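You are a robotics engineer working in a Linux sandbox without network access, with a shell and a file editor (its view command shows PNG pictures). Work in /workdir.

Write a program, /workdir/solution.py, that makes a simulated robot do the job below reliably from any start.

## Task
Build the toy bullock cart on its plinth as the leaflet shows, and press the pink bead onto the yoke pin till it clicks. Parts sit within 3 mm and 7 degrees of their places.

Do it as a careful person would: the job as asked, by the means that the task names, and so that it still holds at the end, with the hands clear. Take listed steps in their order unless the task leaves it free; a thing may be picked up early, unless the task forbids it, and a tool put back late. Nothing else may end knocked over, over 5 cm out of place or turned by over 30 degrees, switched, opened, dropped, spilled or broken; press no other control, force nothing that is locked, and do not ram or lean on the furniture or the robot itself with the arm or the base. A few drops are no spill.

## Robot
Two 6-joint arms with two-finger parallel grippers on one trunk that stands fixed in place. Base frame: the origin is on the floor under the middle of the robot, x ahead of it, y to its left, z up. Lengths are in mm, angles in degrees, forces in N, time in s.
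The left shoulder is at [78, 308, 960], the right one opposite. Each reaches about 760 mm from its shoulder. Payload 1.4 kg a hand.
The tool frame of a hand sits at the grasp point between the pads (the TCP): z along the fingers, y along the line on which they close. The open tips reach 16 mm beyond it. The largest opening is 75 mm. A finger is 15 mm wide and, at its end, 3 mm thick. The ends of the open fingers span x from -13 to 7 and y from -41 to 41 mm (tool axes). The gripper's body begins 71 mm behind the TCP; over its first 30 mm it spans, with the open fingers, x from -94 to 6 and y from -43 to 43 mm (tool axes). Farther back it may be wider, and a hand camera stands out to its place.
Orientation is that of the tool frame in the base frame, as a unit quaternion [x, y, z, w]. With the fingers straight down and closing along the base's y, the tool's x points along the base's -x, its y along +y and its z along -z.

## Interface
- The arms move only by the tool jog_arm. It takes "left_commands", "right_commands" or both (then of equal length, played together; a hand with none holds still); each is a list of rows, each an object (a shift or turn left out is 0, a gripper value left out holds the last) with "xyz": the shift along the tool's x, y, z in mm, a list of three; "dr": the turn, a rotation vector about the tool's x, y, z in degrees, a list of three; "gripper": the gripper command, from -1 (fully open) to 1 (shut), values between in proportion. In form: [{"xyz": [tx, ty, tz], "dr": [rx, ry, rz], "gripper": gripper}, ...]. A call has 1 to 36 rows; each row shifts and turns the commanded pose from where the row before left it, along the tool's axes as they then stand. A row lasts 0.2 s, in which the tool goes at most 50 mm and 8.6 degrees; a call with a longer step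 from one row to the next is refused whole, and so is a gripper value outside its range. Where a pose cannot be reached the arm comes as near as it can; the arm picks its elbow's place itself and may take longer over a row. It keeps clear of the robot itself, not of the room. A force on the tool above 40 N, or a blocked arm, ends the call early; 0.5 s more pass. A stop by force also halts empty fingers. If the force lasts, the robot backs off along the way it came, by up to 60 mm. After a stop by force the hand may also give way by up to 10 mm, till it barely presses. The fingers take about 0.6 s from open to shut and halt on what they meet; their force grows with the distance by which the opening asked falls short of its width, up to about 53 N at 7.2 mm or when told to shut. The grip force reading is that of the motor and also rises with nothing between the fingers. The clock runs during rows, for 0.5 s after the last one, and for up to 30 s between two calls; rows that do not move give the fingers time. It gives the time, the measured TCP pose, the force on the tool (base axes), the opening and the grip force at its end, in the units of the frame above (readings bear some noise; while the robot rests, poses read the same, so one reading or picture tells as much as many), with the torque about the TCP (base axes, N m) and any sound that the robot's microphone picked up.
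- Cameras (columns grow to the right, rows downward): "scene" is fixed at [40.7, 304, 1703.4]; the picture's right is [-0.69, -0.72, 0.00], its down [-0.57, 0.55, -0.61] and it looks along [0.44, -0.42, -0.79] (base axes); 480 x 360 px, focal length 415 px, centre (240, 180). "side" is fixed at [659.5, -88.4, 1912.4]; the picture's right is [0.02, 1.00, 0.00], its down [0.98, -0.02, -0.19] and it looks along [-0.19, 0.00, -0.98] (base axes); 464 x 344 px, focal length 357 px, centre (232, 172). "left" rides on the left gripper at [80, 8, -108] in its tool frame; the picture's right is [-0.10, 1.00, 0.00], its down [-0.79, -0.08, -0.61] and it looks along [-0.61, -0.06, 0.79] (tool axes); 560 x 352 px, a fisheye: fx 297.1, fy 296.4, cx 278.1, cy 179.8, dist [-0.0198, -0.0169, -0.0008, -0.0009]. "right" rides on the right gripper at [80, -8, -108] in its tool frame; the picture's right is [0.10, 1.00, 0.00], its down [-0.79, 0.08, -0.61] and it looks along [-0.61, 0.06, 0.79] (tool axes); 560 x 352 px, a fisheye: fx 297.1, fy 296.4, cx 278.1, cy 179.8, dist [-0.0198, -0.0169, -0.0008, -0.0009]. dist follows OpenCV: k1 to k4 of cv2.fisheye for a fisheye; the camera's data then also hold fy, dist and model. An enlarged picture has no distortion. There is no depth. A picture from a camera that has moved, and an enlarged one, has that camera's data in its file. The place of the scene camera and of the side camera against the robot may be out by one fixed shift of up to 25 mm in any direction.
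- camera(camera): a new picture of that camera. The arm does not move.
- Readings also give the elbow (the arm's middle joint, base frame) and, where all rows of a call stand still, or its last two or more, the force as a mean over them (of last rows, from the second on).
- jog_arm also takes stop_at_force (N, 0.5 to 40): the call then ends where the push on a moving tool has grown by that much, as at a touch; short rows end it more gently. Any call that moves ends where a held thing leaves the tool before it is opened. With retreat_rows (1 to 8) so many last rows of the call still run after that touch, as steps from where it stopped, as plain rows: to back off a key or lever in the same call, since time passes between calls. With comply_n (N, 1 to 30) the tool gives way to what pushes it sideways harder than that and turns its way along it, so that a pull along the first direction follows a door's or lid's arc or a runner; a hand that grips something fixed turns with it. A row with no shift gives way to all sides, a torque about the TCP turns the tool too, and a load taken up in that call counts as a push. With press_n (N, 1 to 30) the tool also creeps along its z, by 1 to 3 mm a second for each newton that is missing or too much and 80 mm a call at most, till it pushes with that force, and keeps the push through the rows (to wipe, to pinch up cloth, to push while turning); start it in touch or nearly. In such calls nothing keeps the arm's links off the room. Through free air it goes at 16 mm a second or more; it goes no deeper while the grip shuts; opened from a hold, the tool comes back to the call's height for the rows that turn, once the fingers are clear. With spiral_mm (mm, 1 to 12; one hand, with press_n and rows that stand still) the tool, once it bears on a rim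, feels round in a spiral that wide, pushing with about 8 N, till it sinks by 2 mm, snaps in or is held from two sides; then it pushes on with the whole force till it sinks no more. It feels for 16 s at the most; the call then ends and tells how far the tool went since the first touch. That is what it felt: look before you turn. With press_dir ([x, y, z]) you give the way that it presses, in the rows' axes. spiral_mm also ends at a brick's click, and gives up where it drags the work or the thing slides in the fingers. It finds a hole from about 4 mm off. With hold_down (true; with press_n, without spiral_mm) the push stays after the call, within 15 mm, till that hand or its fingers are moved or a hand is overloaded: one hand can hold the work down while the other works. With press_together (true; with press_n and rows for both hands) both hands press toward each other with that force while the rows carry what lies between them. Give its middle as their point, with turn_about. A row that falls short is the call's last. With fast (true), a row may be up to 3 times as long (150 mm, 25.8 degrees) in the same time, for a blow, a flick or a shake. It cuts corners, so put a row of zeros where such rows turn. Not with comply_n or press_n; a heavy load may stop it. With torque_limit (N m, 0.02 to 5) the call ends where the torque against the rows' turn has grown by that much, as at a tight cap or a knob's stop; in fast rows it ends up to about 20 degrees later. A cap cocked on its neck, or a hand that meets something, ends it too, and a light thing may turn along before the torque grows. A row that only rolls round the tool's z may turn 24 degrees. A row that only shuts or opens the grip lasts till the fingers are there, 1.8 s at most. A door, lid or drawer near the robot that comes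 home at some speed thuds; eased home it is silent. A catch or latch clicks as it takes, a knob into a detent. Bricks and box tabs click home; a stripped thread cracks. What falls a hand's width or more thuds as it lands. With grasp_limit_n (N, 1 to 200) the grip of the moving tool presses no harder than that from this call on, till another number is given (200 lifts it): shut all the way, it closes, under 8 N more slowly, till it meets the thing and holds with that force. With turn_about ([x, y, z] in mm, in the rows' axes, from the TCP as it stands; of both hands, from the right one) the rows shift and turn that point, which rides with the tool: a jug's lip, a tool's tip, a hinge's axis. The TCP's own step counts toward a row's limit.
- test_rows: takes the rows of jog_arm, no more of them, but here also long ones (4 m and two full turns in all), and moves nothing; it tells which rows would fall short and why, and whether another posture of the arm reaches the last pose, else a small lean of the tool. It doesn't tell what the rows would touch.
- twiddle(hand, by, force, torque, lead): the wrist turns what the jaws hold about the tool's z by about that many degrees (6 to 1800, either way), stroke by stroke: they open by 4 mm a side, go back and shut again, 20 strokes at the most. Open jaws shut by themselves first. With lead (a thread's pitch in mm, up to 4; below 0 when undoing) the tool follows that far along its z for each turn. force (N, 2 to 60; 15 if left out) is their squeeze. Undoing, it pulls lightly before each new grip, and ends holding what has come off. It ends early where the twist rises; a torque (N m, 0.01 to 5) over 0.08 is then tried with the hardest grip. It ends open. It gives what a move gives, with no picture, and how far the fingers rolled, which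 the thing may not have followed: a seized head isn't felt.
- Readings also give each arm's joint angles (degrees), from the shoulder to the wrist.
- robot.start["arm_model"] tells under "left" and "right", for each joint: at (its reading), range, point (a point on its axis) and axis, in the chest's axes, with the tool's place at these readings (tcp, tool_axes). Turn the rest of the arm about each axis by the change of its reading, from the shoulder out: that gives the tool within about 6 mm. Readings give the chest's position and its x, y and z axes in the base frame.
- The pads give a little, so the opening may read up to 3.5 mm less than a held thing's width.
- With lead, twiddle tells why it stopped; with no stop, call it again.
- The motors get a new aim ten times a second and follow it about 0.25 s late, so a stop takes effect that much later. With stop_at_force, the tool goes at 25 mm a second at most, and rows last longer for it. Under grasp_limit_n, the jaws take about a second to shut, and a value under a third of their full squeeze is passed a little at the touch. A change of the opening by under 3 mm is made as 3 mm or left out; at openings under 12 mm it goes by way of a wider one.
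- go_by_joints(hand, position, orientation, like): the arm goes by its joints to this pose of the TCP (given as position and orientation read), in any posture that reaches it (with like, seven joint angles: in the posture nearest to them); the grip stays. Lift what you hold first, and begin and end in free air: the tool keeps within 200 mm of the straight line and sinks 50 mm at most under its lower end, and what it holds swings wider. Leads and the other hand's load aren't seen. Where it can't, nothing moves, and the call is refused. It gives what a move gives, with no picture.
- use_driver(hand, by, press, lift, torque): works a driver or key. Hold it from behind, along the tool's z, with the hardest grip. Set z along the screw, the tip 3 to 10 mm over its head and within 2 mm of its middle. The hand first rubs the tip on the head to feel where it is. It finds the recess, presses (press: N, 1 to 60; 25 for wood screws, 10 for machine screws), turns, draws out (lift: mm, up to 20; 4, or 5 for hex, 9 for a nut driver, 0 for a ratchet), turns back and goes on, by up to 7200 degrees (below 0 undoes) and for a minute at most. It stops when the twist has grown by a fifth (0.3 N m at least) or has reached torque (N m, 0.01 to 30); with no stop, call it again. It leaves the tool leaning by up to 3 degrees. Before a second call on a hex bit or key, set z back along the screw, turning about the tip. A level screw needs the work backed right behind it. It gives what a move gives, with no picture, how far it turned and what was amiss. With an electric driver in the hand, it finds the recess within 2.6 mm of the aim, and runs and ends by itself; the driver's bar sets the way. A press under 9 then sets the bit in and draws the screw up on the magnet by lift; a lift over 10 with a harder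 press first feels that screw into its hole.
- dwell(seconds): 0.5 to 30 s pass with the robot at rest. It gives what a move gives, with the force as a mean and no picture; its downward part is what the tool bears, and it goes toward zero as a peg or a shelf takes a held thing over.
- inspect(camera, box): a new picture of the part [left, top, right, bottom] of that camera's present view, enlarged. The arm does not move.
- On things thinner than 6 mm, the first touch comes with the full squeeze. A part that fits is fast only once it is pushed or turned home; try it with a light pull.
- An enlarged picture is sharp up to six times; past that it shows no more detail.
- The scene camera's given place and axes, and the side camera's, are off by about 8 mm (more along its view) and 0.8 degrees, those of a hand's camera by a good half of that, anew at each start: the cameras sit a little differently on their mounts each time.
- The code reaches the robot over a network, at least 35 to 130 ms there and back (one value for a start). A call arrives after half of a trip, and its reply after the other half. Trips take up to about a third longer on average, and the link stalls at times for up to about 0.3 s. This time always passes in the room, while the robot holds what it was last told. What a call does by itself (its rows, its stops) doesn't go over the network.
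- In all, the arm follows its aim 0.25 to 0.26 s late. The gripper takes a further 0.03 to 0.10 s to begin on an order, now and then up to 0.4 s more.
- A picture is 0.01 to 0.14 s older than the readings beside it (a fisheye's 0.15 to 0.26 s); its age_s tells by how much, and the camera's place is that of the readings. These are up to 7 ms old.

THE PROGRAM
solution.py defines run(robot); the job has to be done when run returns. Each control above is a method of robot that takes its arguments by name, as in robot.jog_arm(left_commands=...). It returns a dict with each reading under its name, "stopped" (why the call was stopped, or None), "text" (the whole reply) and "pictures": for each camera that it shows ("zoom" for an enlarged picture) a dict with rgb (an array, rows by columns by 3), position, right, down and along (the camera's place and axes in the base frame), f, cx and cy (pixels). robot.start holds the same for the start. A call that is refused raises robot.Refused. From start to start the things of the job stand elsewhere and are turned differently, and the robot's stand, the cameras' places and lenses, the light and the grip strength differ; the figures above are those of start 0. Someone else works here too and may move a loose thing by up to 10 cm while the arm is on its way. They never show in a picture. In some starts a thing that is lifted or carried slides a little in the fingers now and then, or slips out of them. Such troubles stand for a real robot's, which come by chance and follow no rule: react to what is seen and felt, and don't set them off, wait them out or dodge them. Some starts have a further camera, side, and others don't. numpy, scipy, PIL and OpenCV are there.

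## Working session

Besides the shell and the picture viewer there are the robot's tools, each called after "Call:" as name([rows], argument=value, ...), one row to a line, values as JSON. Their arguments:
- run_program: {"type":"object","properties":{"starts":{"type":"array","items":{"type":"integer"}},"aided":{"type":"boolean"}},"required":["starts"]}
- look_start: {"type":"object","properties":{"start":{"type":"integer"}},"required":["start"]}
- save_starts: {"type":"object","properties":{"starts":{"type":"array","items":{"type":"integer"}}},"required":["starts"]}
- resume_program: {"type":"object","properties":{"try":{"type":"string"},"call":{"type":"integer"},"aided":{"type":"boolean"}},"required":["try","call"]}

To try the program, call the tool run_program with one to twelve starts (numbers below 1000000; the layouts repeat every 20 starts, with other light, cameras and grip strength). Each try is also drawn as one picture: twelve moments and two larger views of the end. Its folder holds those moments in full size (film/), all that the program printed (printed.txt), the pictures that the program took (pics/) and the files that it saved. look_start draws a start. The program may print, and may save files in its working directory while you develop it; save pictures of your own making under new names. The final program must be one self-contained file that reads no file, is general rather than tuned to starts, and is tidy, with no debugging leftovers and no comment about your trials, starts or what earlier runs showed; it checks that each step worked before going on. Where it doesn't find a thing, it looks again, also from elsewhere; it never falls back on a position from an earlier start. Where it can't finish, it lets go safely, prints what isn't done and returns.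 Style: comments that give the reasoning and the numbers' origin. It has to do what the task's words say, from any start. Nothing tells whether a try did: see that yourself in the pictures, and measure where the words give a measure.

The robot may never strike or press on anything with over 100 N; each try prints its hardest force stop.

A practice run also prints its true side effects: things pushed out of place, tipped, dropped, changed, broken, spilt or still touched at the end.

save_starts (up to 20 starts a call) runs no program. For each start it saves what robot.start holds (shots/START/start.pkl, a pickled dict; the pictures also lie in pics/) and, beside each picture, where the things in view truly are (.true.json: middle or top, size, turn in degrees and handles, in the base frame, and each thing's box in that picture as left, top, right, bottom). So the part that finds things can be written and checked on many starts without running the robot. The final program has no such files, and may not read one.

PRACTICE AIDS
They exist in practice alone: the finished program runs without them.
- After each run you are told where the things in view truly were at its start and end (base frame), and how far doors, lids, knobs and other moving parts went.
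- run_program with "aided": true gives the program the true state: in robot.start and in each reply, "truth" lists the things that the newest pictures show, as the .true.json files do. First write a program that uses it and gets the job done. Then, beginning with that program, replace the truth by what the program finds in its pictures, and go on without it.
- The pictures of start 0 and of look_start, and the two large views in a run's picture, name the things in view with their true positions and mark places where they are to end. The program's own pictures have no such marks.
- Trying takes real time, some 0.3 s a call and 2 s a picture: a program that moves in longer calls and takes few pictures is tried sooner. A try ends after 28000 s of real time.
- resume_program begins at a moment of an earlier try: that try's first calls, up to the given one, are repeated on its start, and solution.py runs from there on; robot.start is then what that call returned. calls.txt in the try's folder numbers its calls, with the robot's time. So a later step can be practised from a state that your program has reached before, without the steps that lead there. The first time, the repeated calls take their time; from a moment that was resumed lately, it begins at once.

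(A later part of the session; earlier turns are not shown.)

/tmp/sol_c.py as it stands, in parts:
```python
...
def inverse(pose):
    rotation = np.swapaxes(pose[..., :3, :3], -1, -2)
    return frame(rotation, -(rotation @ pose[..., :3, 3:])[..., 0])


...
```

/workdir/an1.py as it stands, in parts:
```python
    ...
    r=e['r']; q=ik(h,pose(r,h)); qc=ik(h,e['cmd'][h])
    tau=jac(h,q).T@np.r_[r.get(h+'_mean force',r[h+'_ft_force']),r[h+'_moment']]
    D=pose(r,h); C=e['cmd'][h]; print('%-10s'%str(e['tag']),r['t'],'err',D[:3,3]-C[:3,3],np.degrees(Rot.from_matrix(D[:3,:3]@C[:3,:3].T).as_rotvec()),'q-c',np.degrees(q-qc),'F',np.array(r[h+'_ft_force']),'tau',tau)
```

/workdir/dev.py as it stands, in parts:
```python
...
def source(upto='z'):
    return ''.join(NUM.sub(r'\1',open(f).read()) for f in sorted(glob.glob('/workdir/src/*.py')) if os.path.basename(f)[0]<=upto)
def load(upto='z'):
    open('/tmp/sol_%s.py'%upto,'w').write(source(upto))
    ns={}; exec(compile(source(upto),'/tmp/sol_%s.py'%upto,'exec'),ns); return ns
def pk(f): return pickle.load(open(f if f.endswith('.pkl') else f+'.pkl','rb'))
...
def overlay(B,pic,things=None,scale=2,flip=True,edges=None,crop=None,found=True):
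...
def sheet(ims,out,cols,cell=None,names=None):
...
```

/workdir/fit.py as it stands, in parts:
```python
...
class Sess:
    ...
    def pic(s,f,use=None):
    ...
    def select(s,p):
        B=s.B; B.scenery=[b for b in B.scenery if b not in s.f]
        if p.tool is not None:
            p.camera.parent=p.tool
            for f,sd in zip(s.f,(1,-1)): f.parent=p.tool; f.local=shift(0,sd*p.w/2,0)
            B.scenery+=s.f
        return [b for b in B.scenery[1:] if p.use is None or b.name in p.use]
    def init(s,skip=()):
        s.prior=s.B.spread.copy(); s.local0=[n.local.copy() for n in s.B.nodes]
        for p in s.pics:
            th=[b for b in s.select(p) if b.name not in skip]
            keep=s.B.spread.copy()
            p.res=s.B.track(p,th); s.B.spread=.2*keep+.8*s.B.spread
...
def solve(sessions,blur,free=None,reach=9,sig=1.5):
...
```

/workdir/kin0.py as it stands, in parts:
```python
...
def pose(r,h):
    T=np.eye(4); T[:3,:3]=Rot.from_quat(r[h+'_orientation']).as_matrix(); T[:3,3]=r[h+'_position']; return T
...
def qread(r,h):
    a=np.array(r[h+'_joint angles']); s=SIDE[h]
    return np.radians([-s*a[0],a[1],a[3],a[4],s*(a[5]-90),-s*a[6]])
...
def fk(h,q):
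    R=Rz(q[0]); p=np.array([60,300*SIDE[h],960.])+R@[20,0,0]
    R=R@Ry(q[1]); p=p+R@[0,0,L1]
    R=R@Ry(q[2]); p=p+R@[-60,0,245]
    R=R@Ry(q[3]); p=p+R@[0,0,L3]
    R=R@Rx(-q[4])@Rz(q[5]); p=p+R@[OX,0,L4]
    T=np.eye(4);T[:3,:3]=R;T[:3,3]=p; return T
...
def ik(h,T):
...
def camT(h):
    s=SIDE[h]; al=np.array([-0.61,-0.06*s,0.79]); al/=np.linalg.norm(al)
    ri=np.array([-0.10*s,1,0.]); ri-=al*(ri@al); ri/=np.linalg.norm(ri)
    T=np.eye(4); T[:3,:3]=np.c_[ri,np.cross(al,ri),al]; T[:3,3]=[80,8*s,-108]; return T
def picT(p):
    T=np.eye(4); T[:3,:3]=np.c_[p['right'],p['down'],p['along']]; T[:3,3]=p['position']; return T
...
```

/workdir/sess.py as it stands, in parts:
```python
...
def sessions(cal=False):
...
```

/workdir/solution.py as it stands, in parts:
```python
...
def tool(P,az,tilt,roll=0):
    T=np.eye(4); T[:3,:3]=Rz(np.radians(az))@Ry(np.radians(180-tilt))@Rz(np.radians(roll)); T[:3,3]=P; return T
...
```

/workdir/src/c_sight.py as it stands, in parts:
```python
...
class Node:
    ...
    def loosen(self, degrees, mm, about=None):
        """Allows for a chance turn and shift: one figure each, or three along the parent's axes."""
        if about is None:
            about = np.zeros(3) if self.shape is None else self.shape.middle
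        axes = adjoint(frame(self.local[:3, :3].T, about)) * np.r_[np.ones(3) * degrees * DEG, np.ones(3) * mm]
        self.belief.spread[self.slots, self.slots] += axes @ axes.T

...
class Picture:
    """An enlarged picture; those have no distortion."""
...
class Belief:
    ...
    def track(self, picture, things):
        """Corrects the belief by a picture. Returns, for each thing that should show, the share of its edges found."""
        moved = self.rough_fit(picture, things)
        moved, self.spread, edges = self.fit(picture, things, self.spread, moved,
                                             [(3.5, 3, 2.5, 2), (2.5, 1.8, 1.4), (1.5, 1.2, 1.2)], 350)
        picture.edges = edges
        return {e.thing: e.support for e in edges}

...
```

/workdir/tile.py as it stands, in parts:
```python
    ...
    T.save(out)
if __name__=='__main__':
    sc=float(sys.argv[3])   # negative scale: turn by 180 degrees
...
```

```bash
cd /workdir && python -c "import matplotlib; print(matplotlib.__version__)"; cat > /tmp/j1.py <<'EOF'
import sys; sys.path.insert(0,'/workdir')
from dev import *
from kin0 import *
np.set_printoptions(suppress=True,linewidth=200,precision=3)
def jac(h,q):
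    T=fk(h,q); J=[]
    for i in range(6):
        d=np.zeros(6); d[i]=1e-5; U=fk(h,q+d); J.append(np.r_[Rot.from_matrix(U[:3,:3]@T[:3,:3].T).as_rotvec(),U[:3,3]-T[:3,3]]/1e-5)
    return np.array(J).T
def plot(series,w=760,h=230,dots=False):
    im=np.full((h,w,3),255,np.uint8)
    X=np.concatenate([s[0] for s in series]);Y=np.concatenate([s[1] for s in series])
    f=lambda x,y:np.c_[(x-X.min())/np.ptp(X)*(w-10)+5,h-5-(y-Y.min())/np.ptp(Y)*(h-10)].astype(np.int32)
    cv2.polylines(im,[f(np.array([X.min(),X.max()]),np.zeros(2))],False,(200,200,200))
    for (x,y),c in zip(series,[(220,0,0),(0,0,220),(0,150,0),(0,0,0)]):
        if not dots: cv2.polylines(im,[f(x,y)],False,c,1,cv2.LINE_AA)
        for p in f(x,y): cv2.circle(im,tuple(map(int,p)),1+dots,c,-1)
    cv2.putText(im,'x %.2f..%.2f y %.2f..%.2f'%(X.min(),X.max(),Y.min(),Y.max()),(w-300,h-6),0,.45,(0,0,0),1)
    return im
def get(run,h):
    P=[pk(f) for f in sorted(glob.glob(f'runs/{run}/s??.pkl'))]
    qc=np.degrees(np.load(f'runs/{run}/cmd.npy'))
    Cs=np.array([np.linalg.inv(pose(p['read'],h))@picT(p['pic']) for p in P]); C=Cs.mean(0); C[:3,:3]=Rot.from_matrix(C[:3,:3]).as_matrix()
    Tp=[picT(p['pic'])@np.linalg.inv(C) for p in P]
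    for T in Tp: T[:3,:3]=Rot.from_matrix(T[:3,:3]).as_matrix()
    q=np.degrees([ik(h,T) for T in Tp])
    tau=np.array([jac(h,np.radians(qq)).T@np.r_[p['read'][h+'_moment'],np.array(p['read'][h+'_mean force'])/1000] for qq,p in zip(q,P)])
    return P,qc,q,tau,C,Cs,Tp
if __name__=='__main__':
  ims=[]
  for run,h in(('015_start0','left'),('015_start4','right')):
    P,qc,q,tau,C,Cs,Tp=get(run,h); print(C,Cs.std(0)[:3,3])
    n=np.arange(len(q))
    for j in range(6): ims.append(plot([(n,qc[:,j]-qc[0,j]),(n,q[:,j]-qc[0,j])],520))
    for j in range(6): ims.append(plot([(qc[:,j]-q[:,j],tau[:,j])],520,dots=True))
  sheet([ims[i+6*k] for i in range(6) for k in (0,1,2)],'t1',3)
EOF
python /tmp/j1.py
```

```text
[[  -0.1     -0.787   -0.608   79.96 ]
 [   0.995   -0.079   -0.061    7.673]
 [   0.      -0.611    0.791 -107.821]
 [   0.       0.       0.       1.   ]] [0.18  0.201 0.179]
[[   0.098   -0.787   -0.609   79.828]
 [   0.995    0.078    0.059   -8.752]
 [   0.001   -0.612    0.791 -107.171]
 [   0.       0.       0.       1.   ]] [0.186 0.183 0.169]Traceback (most recent call last):
  File "<string>", line 1, in <module>
    import matplotlib; print(matplotlib.__version__)
    ^^^^^^^^^^^^^^^^^
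ModuleNotFoundError: No module named 'matplotlib'
```

View /workdir/v/t1.png

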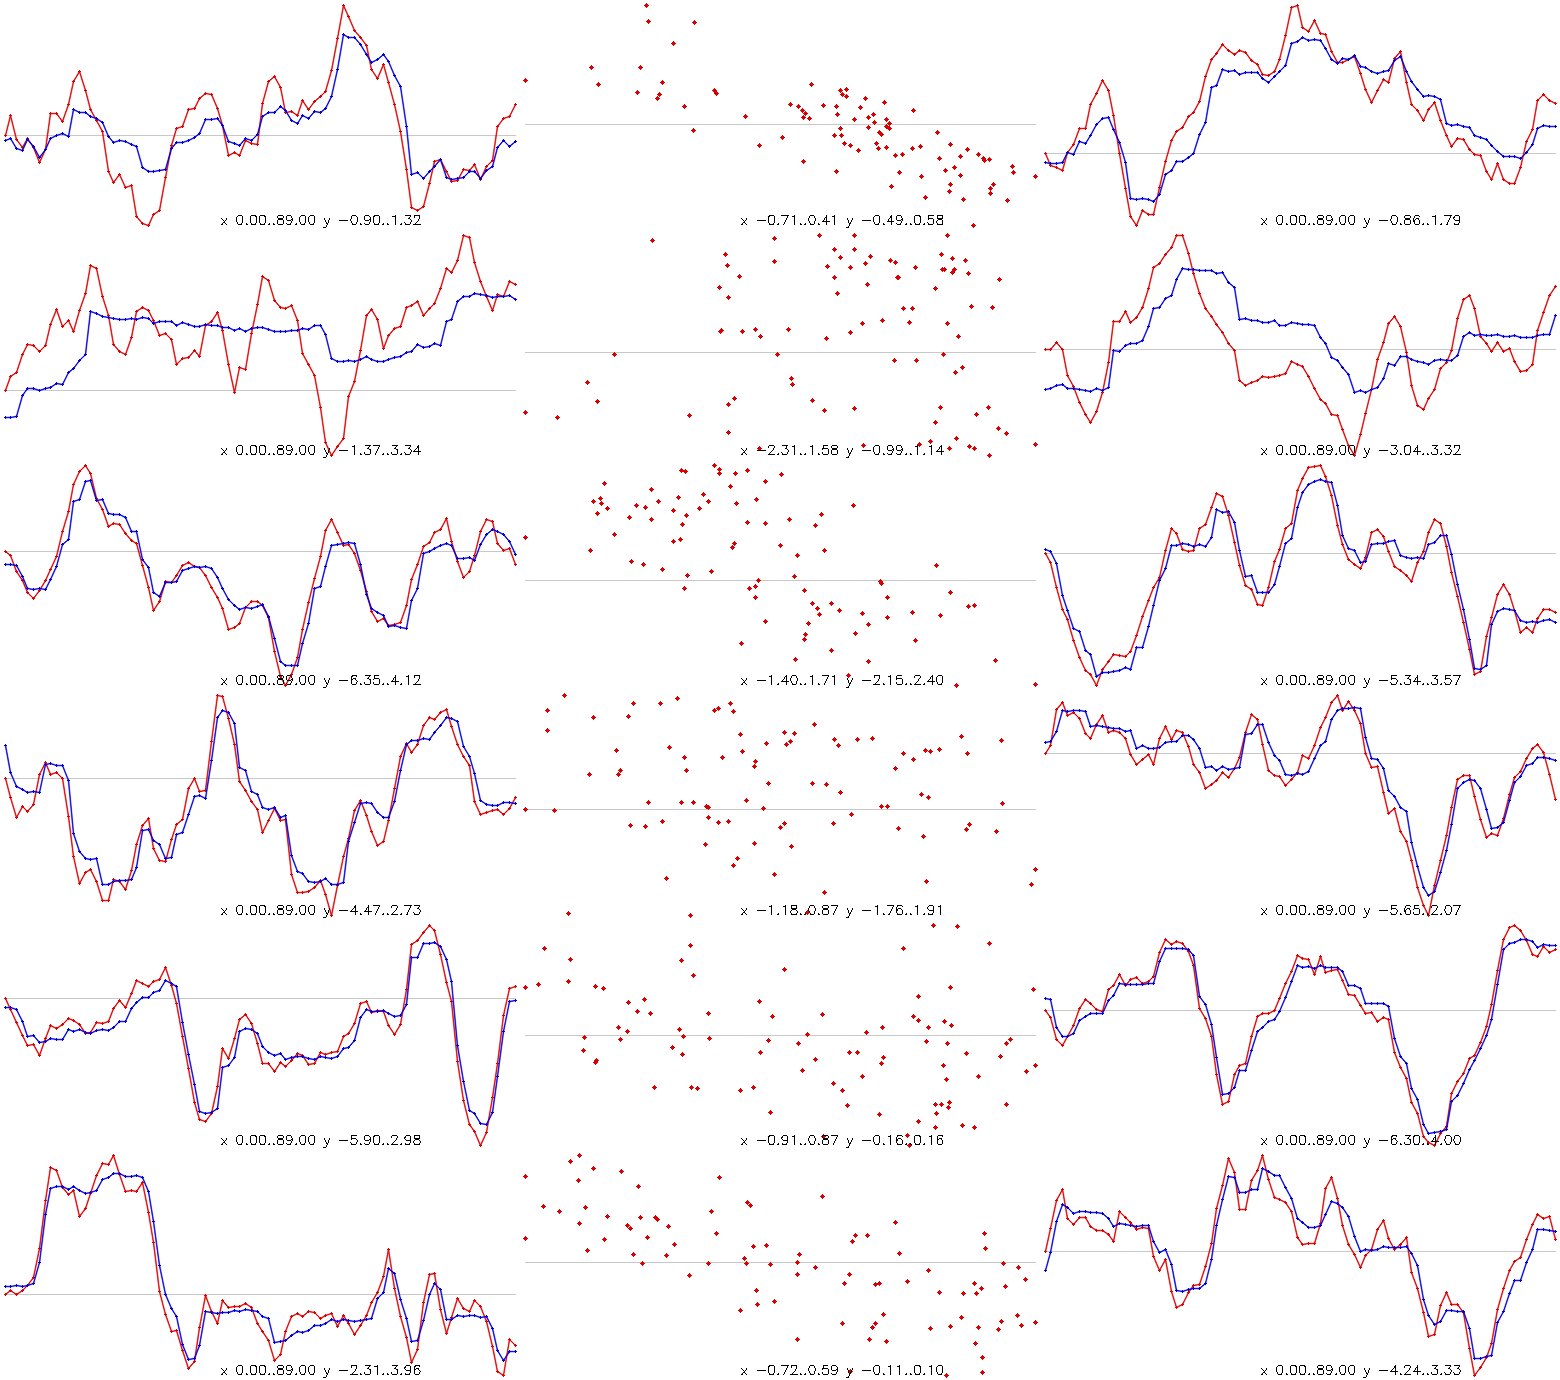

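```bash
cd /workdir && cat > /tmp/j2.py <<'EOF'
import sys; sys.path.insert(0,'/tmp')
from j1 import *
ims=[];D=[get(*a) for a in(('015_start0','left'),('015_start4','right'))]
for j in range(6):
    ims.append(plot([(qc[1:,j]-q[:-1,j],np.diff(q[:,j])) for P,qc,q,*_ in D],500,330,True))
sheet(ims,'t1',3)
for P,qc,q,tau,C,Cs,Tp in D:
    h=P[0]['hand']
    F=np.array([p['read'][h+'_mean force'] for p in P]); M=np.array([p['read'][h+'_moment'] for p in P])
    A=np.c_[qc-q,np.ones(len(q))]
    a=np.radians(q[0,0]); R=Rz(a)
    Y=np.c_[F@R,M@R]
    c=np.linalg.lstsq(A,Y,rcond=None)[0]; print(c.T,(Y-A@c).std(0),Y.std(0))
    qj=np.degrees([qread(p['read'],h) for p in P]); print('jog vs pic',(q-qj).mean(0),(q-qj).std(0))
EOF
python /tmp/j2.py
```

```text
[[ 0.14  -2.857  3.238  0.874  0.598  0.445 -0.975]
 [-1.338  0.063  0.07   0.053 -0.046 -0.201 -0.063]
 [-0.033  0.498  1.233  0.047  0.084  0.182 -0.255]
 [-0.01   0.002 -0.     0.005 -0.066 -0.023  0.002]
 [-0.019 -0.012 -0.01  -0.078 -0.001 -0.005 -0.009]
 [ 0.019 -0.    -0.005  0.005 -0.021  0.069  0.006]] [1.872 0.244 0.562 0.022 0.033 0.023] [3.804 0.424 1.067 0.04  0.05  0.038]
jog vs pic [ 0.002  0.005 -0.013  0.008 -0.013 -0.   ] [0.034 0.038 0.054 0.043 0.034 0.036]
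[[-0.211 -2.473  4.015  0.424 -0.543 -0.286 -1.075]
 [-1.386 -0.026  0.118  0.019  0.036 -0.016  0.121]
 [ 0.008  0.675  1.569 -0.177 -0.109 -0.051 -0.348]
 [-0.     0.    -0.002 -0.009 -0.067 -0.025 -0.004]
 [-0.002 -0.003  0.006 -0.073 -0.001 -0.002 -0.007]
 [ 0.01  -0.002  0.008 -0.001 -0.024  0.074 -0.006]] [1.453 0.264 0.446 0.021 0.03  0.02 ] [3.843 0.435 1.329 0.04  0.048 0.048]
jog vs pic [-0.007 -0.002  0.003  0.004  0.006  0.002] [0.031 0.04  0.064 0.046 0.035 0.032]
```

View /workdir/v/t1.png

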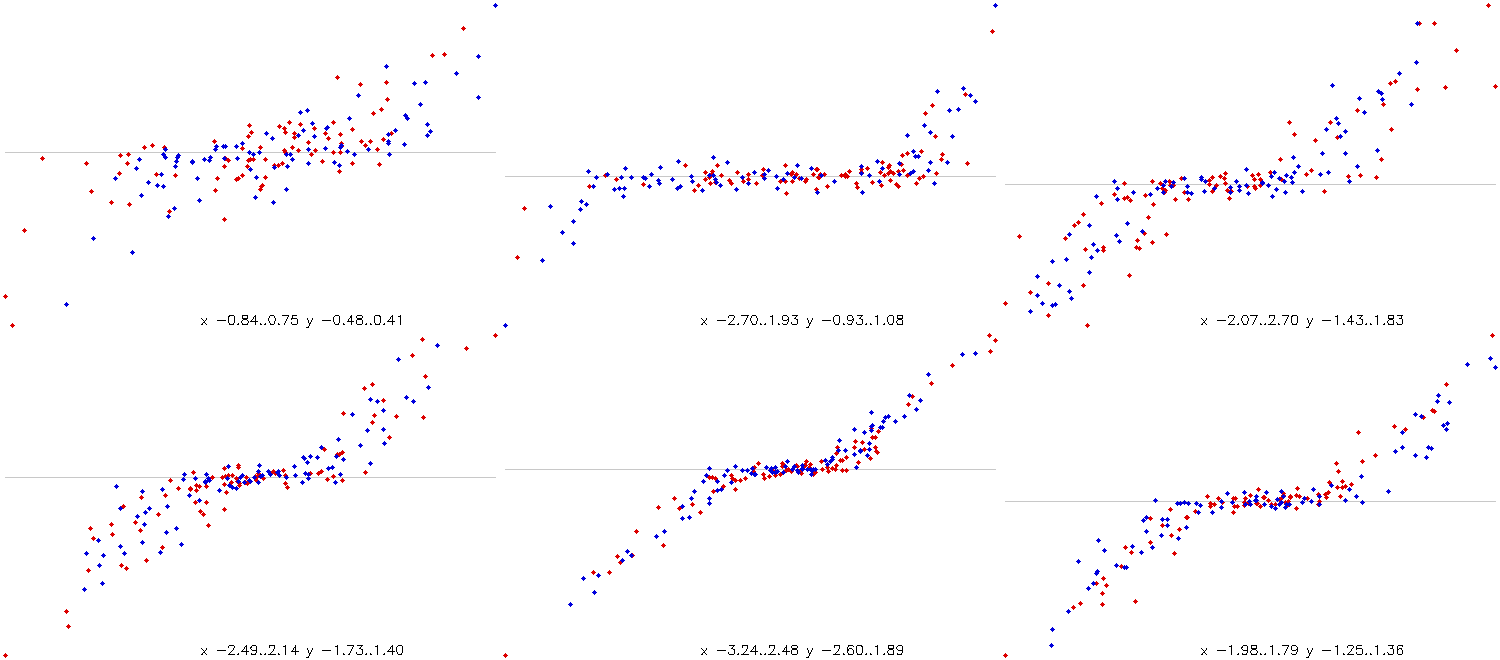

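```bash
cd /workdir && cat > /tmp/j3.py <<'EOF'
import sys; sys.path.insert(0,'/tmp')
from j1 import *
np.set_printoptions(precision=2)
D=[get(*a) for a in(('015_start0','left'),('015_start4','right'))]
thr=[.1,.15,.2,.2,.2,.2]
ims=[]
for P,qc,q,*_ in D:
  dq=np.diff(q,axis=0); dc=np.diff(qc,axis=0); e=(qc-q)[1:]
  for j in range(6):
    m=abs(dq[:,j])>thr[j]; m[0]=False; s=np.sign(dq[:,j])
    A=np.c_[s,np.ones(len(s)),dc[:,j],np.roll(dq[:,j],1),q[1:,j]-q[:,j].mean()][m]; y=e[m,j]
    c0=np.linalg.lstsq(A[:,:2],y,rcond=None)[0]; c=np.linalg.lstsq(A,y,rcond=None)[0]
    B=np.c_[A[:,:2],np.delete(dq,j,1)[m]]; c2=np.linalg.lstsq(B,y,rcond=None)[0]
    print(j,m.sum(),c0,'%.2f'%(y-A[:,:2]@c0).std(),c,'%.2f'%(y-A@c).std(),c2[2:],'%.2f'%(y-B@c2).std())
    if j in(2,3,5): ims.append(plot([(np.flatnonzero(m&(s>0)),e[m&(s>0),j]),(np.flatnonzero(m&(s<0)),e[m&(s<0),j])],500,250,True))
sheet(ims,'t1',3)
EOF
python /tmp/j3.py
cat > /tmp/j4.py <<'EOF'
import sys; sys.path.insert(0,'/workdir')
from fit import *
out={}
for st,run in((0,'015_start0'),(4,'015_start4')):
    s=Sess(st); R=[]
    p=s.pic(run+'/s00'); s.init(); tool=p.tool; last=p.T
    for k in range(90):
        d=pk('/workdir/runs/%s/s%02d'%(run,k)); T=picT(d['pic'])@inverse(camT(d['hand']))
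        tool.local=tool.local@inverse(last)@T; last=T; tool.loosen(1,3)
        pp=Picture(d['pic'],p.camera); r=s.B.track(pp,s.B.scenery[1:]); R.append((T,tool.pose()))
        if k%30==0: print({t.name:round(v,2) for t,v in r.items()})
    out[run]=R
pickle.dump(out,open('/tmp/j4.pkl','wb'))
EOF
OMP_NUM_THREADS=1 OPENBLAS_NUM_THREADS=1 python /tmp/j4.py
```

```text
0 20 [ 0.23 -0.02] 0.17 [ 0.12 -0.03  0.29  0.32  0.07] 0.15 [ 0.17 -0.03 -0.17  0.02  0.08] 0.14
1 8 [ 1.6  -0.59] 0.11 [ 1.57 -0.6   0.18 -0.77 -0.  ] 0.08 [ 3.97  0.34  0.13  0.   -0.79] 0.00
2 41 [0.61 0.13] 0.41 [0.43 0.12 0.1  0.22 0.01] 0.39 [-0.6   0.   -0.06 -0.09  0.38] 0.38
3 39 [ 0.5 -0.1] 0.29 [ 0.27 -0.1   0.28  0.12 -0.01] 0.25 [ 0.51 -1.08 -0.   -0.1  -0.32] 0.23
4 36 [ 0.59 -0.01] 0.16 [ 0.53 -0.01  0.09 -0.01 -0.02] 0.15 [ 0.11 -0.27 -0.02  0.1   0.1 ] 0.14
5 28 [ 0.47 -0.03] 0.13 [ 0.3  -0.04  0.18  0.11 -0.01] 0.11 [ 0.07  0.1   0.07  0.05 -0.08] 0.11
0 22 [0.19 0.1 ] 0.16 [0.08 0.11 0.09 1.12 0.03] 0.13 [ 0.18 -0.04  0.03  0.01  0.09] 0.15
1 21 [ 1.42 -0.38] 0.13 [ 1.38 -0.39  0.08  0.07  0.04] 0.13 [0.44 0.09 0.03 0.16 0.01] 0.10
2 40 [0.59 0.06] 0.22 [ 0.51  0.06  0.22 -0.16 -0.01] 0.19 [ 0.85  0.17  0.02 -0.04 -0.1 ] 0.20
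3 39 [ 0.52 -0.15] 0.22 [ 0.38 -0.14  0.32 -0.1   0.02] 0.18 [-0.24 -0.27  0.17 -0.05  0.03] 0.19
4 46 [ 0.54 -0.02] 0.13 [ 0.44 -0.01  0.09  0.04  0.01] 0.12 [0.08 0.05 0.02 0.06 0.03] 0.12
5 38 [0.62 0.02] 0.15 [ 0.54  0.02  0.13 -0.01 -0.01] 0.14 [-0.16  0.06 -0.01  0.04  0.03] 0.14
{'plinth': np.float64(0.61), 'left_tray': np.float64(0.57), 'rail': np.float64(0.7), 'right_tray': np.float64(0.64), 'fp': np.float64(0.83), 'fm': np.float64(0.84)}
{'plinth': np.float64(0.56), 'left_tray': np.float64(0.5), 'rail': np.float64(0.65), 'right_tray': np.float64(0.54), 'fp': np.float64(0.82), 'fm': np.float64(0.83)}
{'plinth': np.float64(0.61), 'left_tray': np.float64(0.53), 'rail': np.float64(0.67), 'right_tray': np.float64(0.58), 'fp': np.float64(0.81), 'fm': np.float64(0.84)}
{'plinth': np.float64(0.67), 'left_tray': np.float64(0.66), 'right_tray': np.float64(0.81), 'fp': np.float64(0.77), 'fm': np.float64(0.78)}
{'plinth': np.float64(0.7), 'right_tray': np.float64(0.85), 'fp': np.float64(0.86), 'fm': np.float64(0.76)}
{'plinth': np.float64(0.68), 'left_tray': np.float64(0.67), 'fp': np.float64(0.78), 'fm': np.float64(0.74)}
```

View /workdir/v/t1.png

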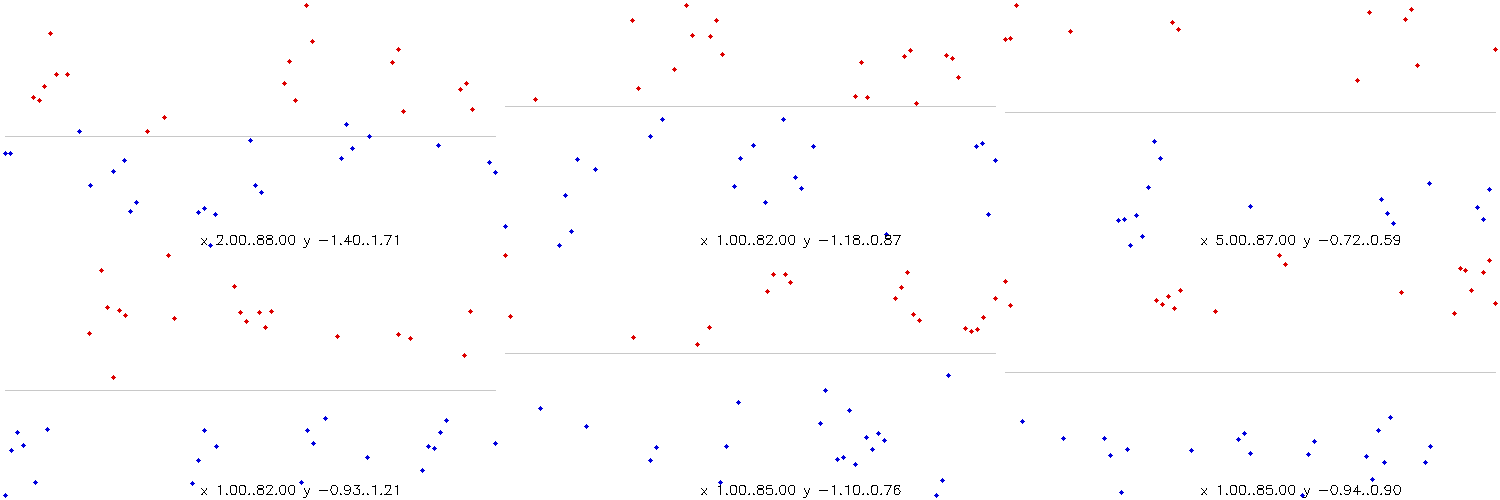

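```bash
cd /workdir && cat > /tmp/j5.py <<'EOF'
import sys; sys.path.insert(0,'/tmp')
from j1 import *
np.set_printoptions(precision=2)
O=pickle.load(open('/tmp/j4.pkl','rb')); ims=[]
for run,h in(('015_start0','left'),('015_start4','right')):
    P,qc,q,*_=get(run,h)
    E=np.array([np.r_[np.degrees(Rot.from_matrix(U[:3,:3]@T[:3,:3].T).as_rotvec()),U[:3,3]-T[:3,3]] for T,U in O[run]])
    qt=np.degrees([ik(h,U) for T,U in O[run]]); qr=np.degrees([ik(h,T) for T,U in O[run]])
    print(E[10:].mean(0),E[10:].std(0),np.diff(E[10:],axis=0).std(0)); print('dq',(qt-qr)[10:].mean(0),(qt-qr)[10:].std(0),np.diff((qt-qr)[10:],axis=0).std(0))
    n=np.arange(90)
    for j in range(6): ims.append(plot([(n,qr[:,j]-qr[10:,j].mean()),(n,qt[:,j]-qt[10:,j].mean())],760,170))
    step=np.array([np.linalg.norm(fk(h,np.radians(a))[:3,3]-fk(h,np.radians(b))[:3,3]) for a,b in zip(qc,qc[1:])])
    dq=np.diff(q[:,0]); A=np.c_[np.diff(qc[:,0]),(qc-q)[:-1,0],np.ones(89)]; c=np.linalg.lstsq(A,dq,rcond=None)[0]; r=dq-A@c
    o=np.argsort(step); print(c,[(step[i].mean().round(1),(r[i].std()*7.9).round(2)) for i in np.array_split(o,5)])
sheet([ims[i+6*k] for i in range(6) for k in (0,1)],'t1',2)
EOF
python /tmp/j5.py
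```

```text
[ 0.99  4.9   0.53  0.69 15.27 -6.93] [0.16 0.51 0.19 0.9  1.21 2.83] [0.18 0.45 0.09 0.68 0.6  2.2 ]
dq [ 2.24  2.99 -4.47  6.13 -2.39  0.84] [0.21 0.39 1.26 1.33 0.36 0.09] [0.13 0.42 1.27 1.27 0.29 0.07]
[ 0.48  0.15 -0.  ] [(np.float64(2.5), np.float64(0.36)), (np.float64(4.2), np.float64(0.41)), (np.float64(5.6), np.float64(0.61)), (np.float64(7.1), np.float64(0.63)), (np.float64(10.4), np.float64(0.48))]
[-1.23  0.94  0.38 -2.01 -4.97 -2.73] [0.16 0.31 0.21 1.41 1.25 1.74] [0.1  0.23 0.15 0.78 0.53 1.21]
dq [-0.22  0.54 -0.58  1.44 -0.44 -0.79] [0.22 0.32 0.84 0.88 0.23 0.21] [0.1  0.22 0.53 0.59 0.14 0.17]
[ 0.44  0.16 -0.01] [(np.float64(2.7), np.float64(0.61)), (np.float64(4.3), np.float64(0.54)), (np.float64(5.9), np.float64(0.45)), (np.float64(7.8), np.float64(0.35)), (np.float64(10.6), np.float64(0.42))]
```

View /workdir/v/t1.png

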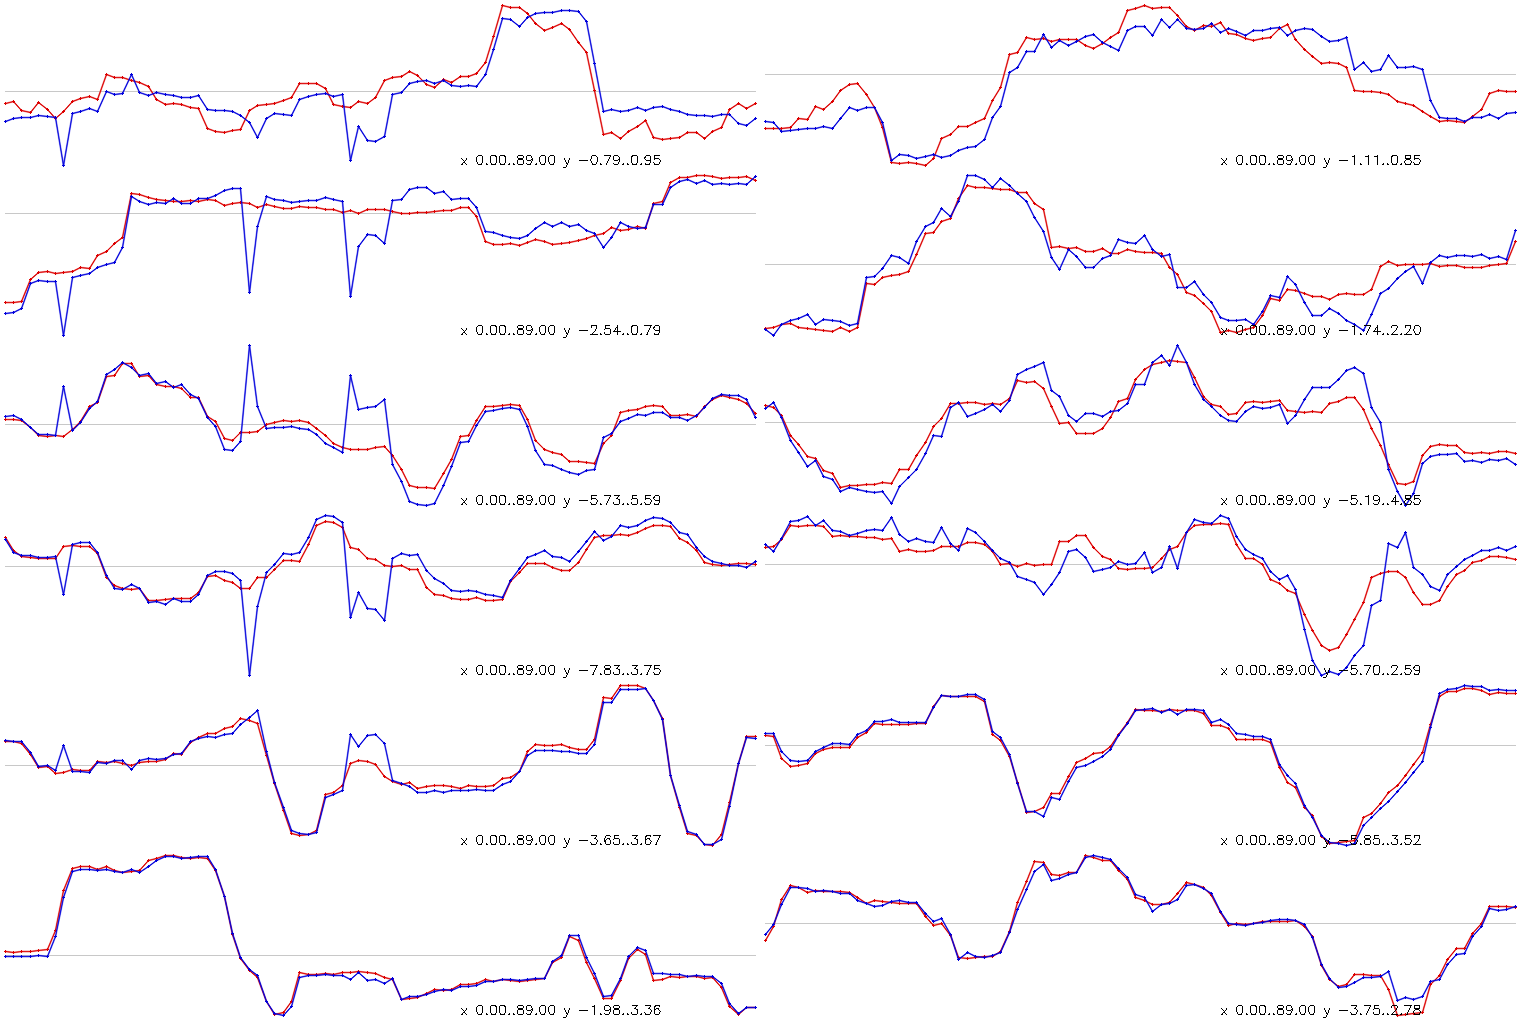

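```bash
cd /workdir && cat > /tmp/j4.py <<'EOF'
import sys; sys.path.insert(0,'/workdir')
from fit import *
ims=[]
for st,run,ks in((0,'015_start0',(28,29)),(4,'015_start4',(70,))):
    s=Sess(st); R=[]
    p=s.pic(run+'/s00'); s.init(); tool=p.tool; last=p.T
    for k in range(max(ks)+1):
        if k<max(ks)-8 and k%5: continue
        d=pk('/workdir/runs/%s/s%02d'%(run,k)); T=picT(d['pic'])@inverse(camT(d['hand']))
        tool.local=tool.local@inverse(last)@T; last=T; tool.loosen(1,3)
        pp=Picture(d['pic'],p.camera); r=s.B.track(pp,s.B.scenery[1:])
        if k in ks: ims.append(overlay(s.B,pp,s.B.scenery[1:],1.4)); print({t.name:round(v,2) for t,v in r.items()},tool.pose()[:3,3]-T[:3,3])
sheet(ims[1:],'t1',2)
EOF
OMP_NUM_THREADS=1 OPENBLAS_NUM_THREADS=1 python /tmp/j4.py
```

```text
{'plinth': np.float64(0.6), 'left_tray': np.float64(0.51), 'rail': np.float64(0.72), 'right_tray': np.float64(0.55), 'fp': np.float64(0.82), 'fm': np.float64(0.83)} [ 1.47976265 15.91245142 -7.16867445]
{'plinth': np.float64(0.59), 'left_tray': np.float64(0.51), 'rail': np.float64(0.72), 'right_tray': np.float64(0.59), 'fp': np.float64(0.82), 'fm': np.float64(0.83)} [ 0.84731917 14.85986006 -7.28460729]
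{'plinth': np.float64(0.66), 'rail': np.float64(0.45), 'yoke': np.float64(0.63), 'right_tray': np.float64(0.81), 'fp': np.float64(0.78), 'fm': np.float64(0.71)} [-3.74852907 -4.23364952 -5.38085016]
```

View /workdir/v/t1.png

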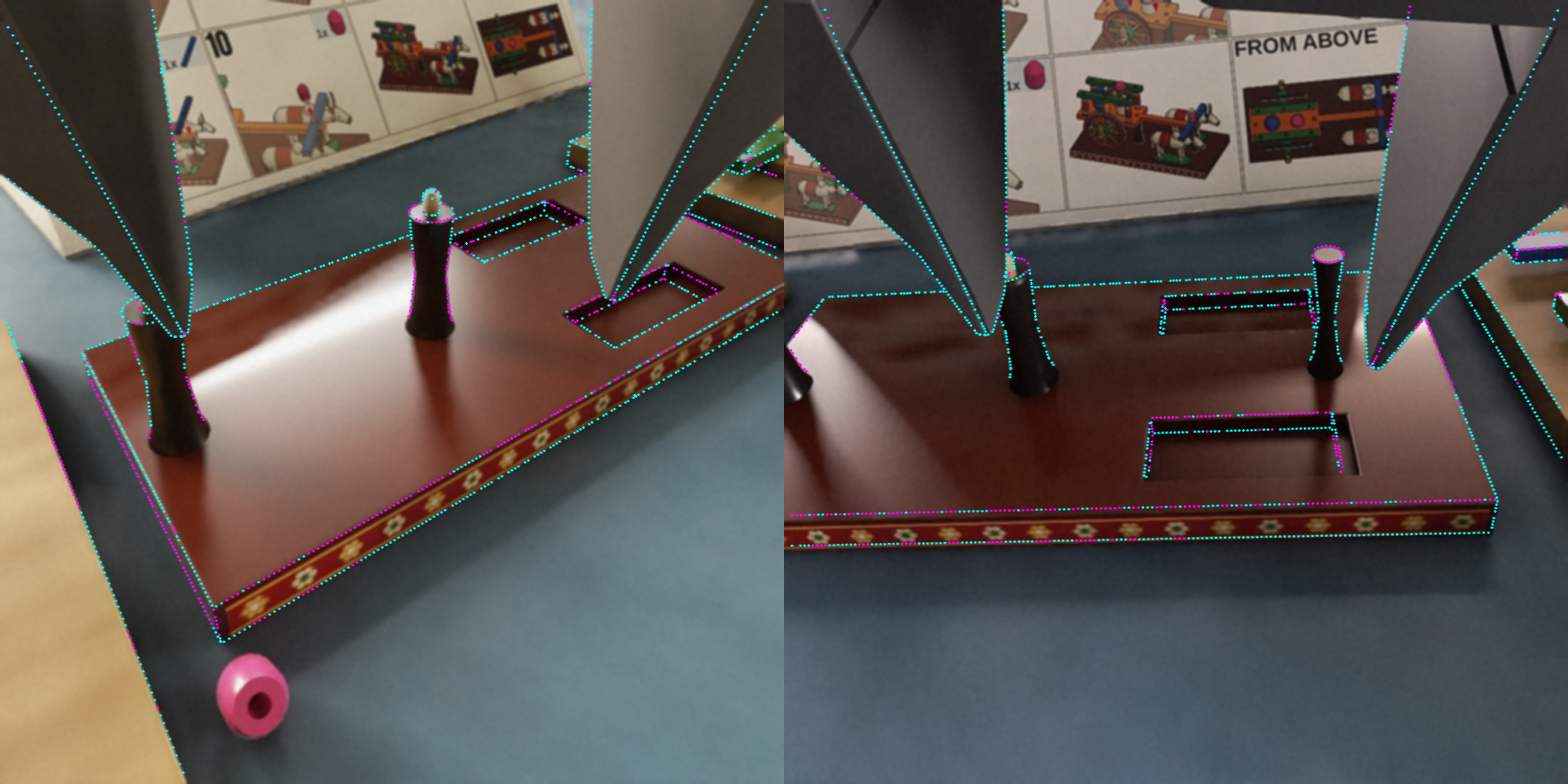

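```bash
cd /workdir && sed -n 90,200p fit.py; cat /tmp/f3.py; ls runs/004_start0/*.pkl runs/012_start4/*.pkl runs/012_start9/*.pkl | sed 's/.*\///; s/.pkl//' | tr '\n' ' '
```

```text
    n=len(theta); Ht=np.eye(n)/sig**2; gt=np.zeros(n); back=[]; stats={}
    for s in sessions:
        N=len(s.B.spread); H=np.zeros((n+N,n+N)); g=np.zeros(n+N)
        for p in s.pics:
            for e in s.B.edges(p,s.select(p),900):
                k=e.thing.name; e.measure(); e.evidence(np.zeros(6),blur); stats.setdefault(k,[]).append(e.support)
                if e.support<.3: continue
                T=e.thing.pose(); eye=carry(inverse(T),p.camera.pose()[:3,3]); P0=S[k].outline(eye)[0][e.index]
                J=np.zeros((len(e),n+N)); J[:,n:]=e.rows@e.thing.motion_against(p.camera,e.middle)
                for i,eps,sh in D[k]:
                    dP=(sh.outline(eye)[0][e.index]-P0)/eps
                    if abs(dP).max()<300: J[:,i]=dot(dP@T[:3,:3].T,e.rows[:,3:])
                w=e.trust*np.sqrt(e.worth)/(.25*blur**2+(.1*e.scale)**2)*.3
                nz=np.flatnonzero(abs(J).max(0)>0); Jz=J[:,nz]; H[np.ix_(nz,nz)]+=Jz.T*w@Jz; g[nz]+=Jz.T*w@e.found
        off=np.zeros(N)
        for nd,L0 in zip(s.B.nodes,s.local0):
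            if nd not in s.f: E=inverse(L0)@nd.local; off[nd.slots]=np.r_[rotvec(E),E[:3,3]]
        I=np.linalg.inv(s.prior+np.eye(N)*1e-10); A=np.linalg.inv(H[n:,n:]+I); gp=g[n:]-I@off
        Ht+=H[:n,:n]-H[:n,n:]@A@H[n:,:n]; gt+=g[:n]-H[:n,n:]@A@gp; back.append((s,A,gp,H[n:,:n]))
    dt=np.linalg.solve(Ht,gt); theta=theta+dt
    for s,A,gp,C in back: s.B.correct(A@(gp-C@dt))
    S,PN=build(theta)
    for s in sessions:
        for nd in s.B.nodes:
            if nd.name in S: nd.shape=S[nd.name]
    Edges.REACH=9
    print('step %.2f'%abs(dt).max(),{k:round(float(np.mean(v)),2) for k,v in stats.items()},flush=True)
    return np.sqrt(np.diag(np.linalg.inv(Ht)))
def save():
    it=iter(theta); open(PF,'w').write(NUM.sub(lambda m:'~%.2f'%next(it),SRC))
def show(sessions,names,out,cols=3,cell=620,crop=None,scale=2):
    ims=[];ns=[]
    for s in sessions:
        for p in s.pics:
            if names is None or any(p.name.endswith(n) for n in names):
                th=s.select(p); ims.append(overlay(s.B,p,th,flip=p.tool is not None,scale=scale,crop=None if crop is None else [b for b in th if b.name in crop])); ns.append(p.name[4:])
    sheet(ims,out,cols,cell,ns)
import sys; sys.path.insert(0,'/workdir')
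from sess import *
t=time.time(); ss=sessions(True); print(time.time()-t)
for s in ss:
    print([(p.name.split('/')[1],round(float(np.mean([v for k,v in p.res.items() if k.name[0]!='f'] or [0])),2)) for p in s.pics if np.mean([v for k,v in p.res.items() if k.name[0]!='f'] or [0])<.66])
for b in (3,2.5,2,1.5,1.5): sd=solve(ss,b,reach=10,sig=.6)
save()
out=[]
for s in ss:
    for p in s.pics:
        th=s.select(p); E=s.B.edges(p,th,300)
        for e in E: e.measure(); e.evidence(np.zeros(6),1.3)
        sup=np.mean([e.support for e in E if e.thing.name[0]!='f'] or [0])
        out.append(dict(start=s.start,name=p.name,hand=p.hand,T=p.T,true=p.tool.pose(),mount=p.camera.local,read=p.read,sup=sup,n=sum(len(e) for e in E if e.thing.name in('bed','plinth','rail','wheel','red','right_tray'))))
    for h,c in s.mount.items(): E=inverse(camT(h))@c.local; print(s.start,h,(rotvec(E)/DEG).round(2),E[:3,3].round(1))
pickle.dump(out,open('/workdir/cal.pkl','wb'))
show(ss,'0/bedtop_0 bedside_1 bedside_2 wheel_1 wheel2_0 plinthL_1 plinthL_2 churn0 rails_1 plinthR_1 bedlow0 bedlow1 4/bead1 churnL0 9/plinth0 4/plinth0'.split(),'a',4,490)
bedside_0 bedside_1 bedside_2 bedside_3 bedside_4 bedside_f bedtop_0 bedtop_1 bedtop_2 bedtop_3 bedtop_f bull_0 bull_f driver_0 driver_1 driver_f leaf_f plinthL_0 plinthL_1 plinthL_2 plinthL_f plinthR_0 plinthR_1 plinthR_f rails2_0 rails2_1 rails2_2 rails2_f rails_0 rails_1 rails_2 rails_f stakes_0 stakes_1 stakes_2 stakes_f wheel2_0 wheel2_1 wheel2_2 wheel2_f wheel_0 wheel_1 wheel_2 wheel_f bead0 bead1 bedlow0 bedlow1 bullL0 calL00 calL01 calL02 calL03 calL03_0 calL04 calL05 calL06 calL07 calL07_0 calL07_1 calL07_2 calL08 calL09 calL10 calL11 calL11_0 calL11_1 calL11_2 calL12 calL13 calL14 calL15 calL15_0 calL15_1 calL15_2 churn0 churn1 pinA0 pinA1 pinB0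 plinth0 bead0 bull0 bull1 bull2 bullL0 bullL1 bullL2 bullL3 calR00 calR01 calR02 calR03 calR03_0 calR03_1 calR03_2 calR04 calR05 calR06 calR07 calR07_0 calR07_1 calR07_2 calR08 calR09 calR10 calR11 calR11_0 calR11_1 calR11_2 calR12 calR13 calR14 calR15 calR15_0 calR15_1 calR15_2 churnL0 plinth0 
```

```bash
cd /workdir && cat > /tmp/r1.py <<'EOF'
import sys; sys.path.insert(0,'/workdir')
from sess import *
ss=sessions(True)
for b in (2,1.5): solve(ss,b,free=lambda i:False)
pickle.dump([dict(name=p.name,raw=p.raw,f=p.focal,c=p.centre,cam=(s.select(p),p.camera.pose())[1],things=[(b.name,b.pose()) for b in s.B.scenery]) for s in ss for p in s.pics],open('/tmp/views.pkl','wb'))
EOF
cat > rect.py <<'EOF'
import sys; sys.path.insert(0,'/workdir')
from dev import *
V=pickle.load(open('/tmp/views.pkl','rb'))
def rect(kind,origin,ux,uy,xr,yr,res,n=3,grid=5,skip=0):
    """best views of a plane of a part, rectified, with a tick grid"""
    ux,uy,origin=np.array(ux,float),np.array(uy,float),np.array(origin,float); nz=np.cross(ux,uy)
    xs,ys=np.meshgrid(np.arange(*xr,1/res),np.arange(yr[1],yr[0],-1/res)); P=origin+xs[...,None]*ux+ys[...,None]*uy
    out=[]
    for v in V:
        for nm,T in v['things']:
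            if nm!=kind: continue
            M=np.linalg.inv(v['cam'])@T; c=P@M[:3,:3].T+M[:3,3]; uv=(c[...,:2]/c[...,2:]*v['f']+v['c']).astype(np.float32)
            m=c.mean((0,1)); cs=-(M[:3,:3]@nz)@m/np.linalg.norm(m)
            ins=((uv>0)&(uv<559)).all(-1).mean()
            if m[2]>0 and cs>.1 and ins>.9: out.append((v['f']/m[2]*cs**.7,v,uv))
    out.sort(key=lambda t:-t[0]); ims=[]
    for sc,v,uv in out[skip:skip+n]:
        im=cv2.remap(v['raw'],uv[...,0],uv[...,1],cv2.INTER_CUBIC); im=(255*(im/255.)**.7).astype(np.uint8)
        for x in range(-300,300,grid):
            for y in range(-300,300,grid):
                p=(int((x-xr[0])*res),int((yr[1]-y)*res)); cv2.circle(im,p,1,(0,255,255),-1)
                if x%(2*grid)==0 and y==(yr[0]//grid+1)*grid: cv2.putText(im,str(x),(p[0]-8,p[1]+14),0,.35,(255,255,255))
                if y%(2*grid)==0 and x==(xr[0]//grid+1)*grid: cv2.putText(im,str(y),(p[0]+3,p[1]+4),0,.35,(255,255,255))
        cv2.putText(im,v['name'][4:]+' %.1f'%sc,(3,12),0,.4,(255,255,0)); ims.append(im)
    return ims
EOF
OMP_NUM_THREADS=1 OPENBLAS_NUM_THREADS=1 python /tmp/r1.py; python - <<'EOF'
from rect import *
a=rect('plinth',(0,0,15.5),(1,0,0),(0,1,0),(15,110),(-62,-15),5.5,3)+rect('plinth',(0,0,15.5),(1,0,0),(0,1,0),(15,110),(15,62),5.5,3)
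a+=rect('plinth',(0,-64,0),(1,0,0),(0,0,1),(-145,-80),(-8,24),8,3)+rect('plinth',(0,-64,0),(1,0,0),(0,0,1),(80,145),(-8,24),8,3)
sheet(a,'t1',3)
EOF
```

```text
step 0.00 {'bed': 0.68, 'left_tray': 0.6, 'wheel': 0.65, 'fp': 0.81, 'fm': 0.82, 'linchpin': 0.66, 'rail': 0.68, 'yoke': 0.71, 'right_tray': 0.67, 'bullock': 0.64, 'driver': 0.84, 'plinth': 0.63, 'red': 0.66, 'yellow': 0.63, 'bead': 0.77, 'churn': 0.67}
step 0.00 {'bed': 0.68, 'left_tray': 0.64, 'wheel': 0.68, 'fp': 0.79, 'fm': 0.81, 'linchpin': 0.63, 'rail': 0.67, 'yoke': 0.72, 'right_tray': 0.68, 'bullock': 0.61, 'driver': 0.84, 'plinth': 0.63, 'red': 0.67, 'yellow': 0.63, 'bead': 0.79, 'churn': 0.67}
```

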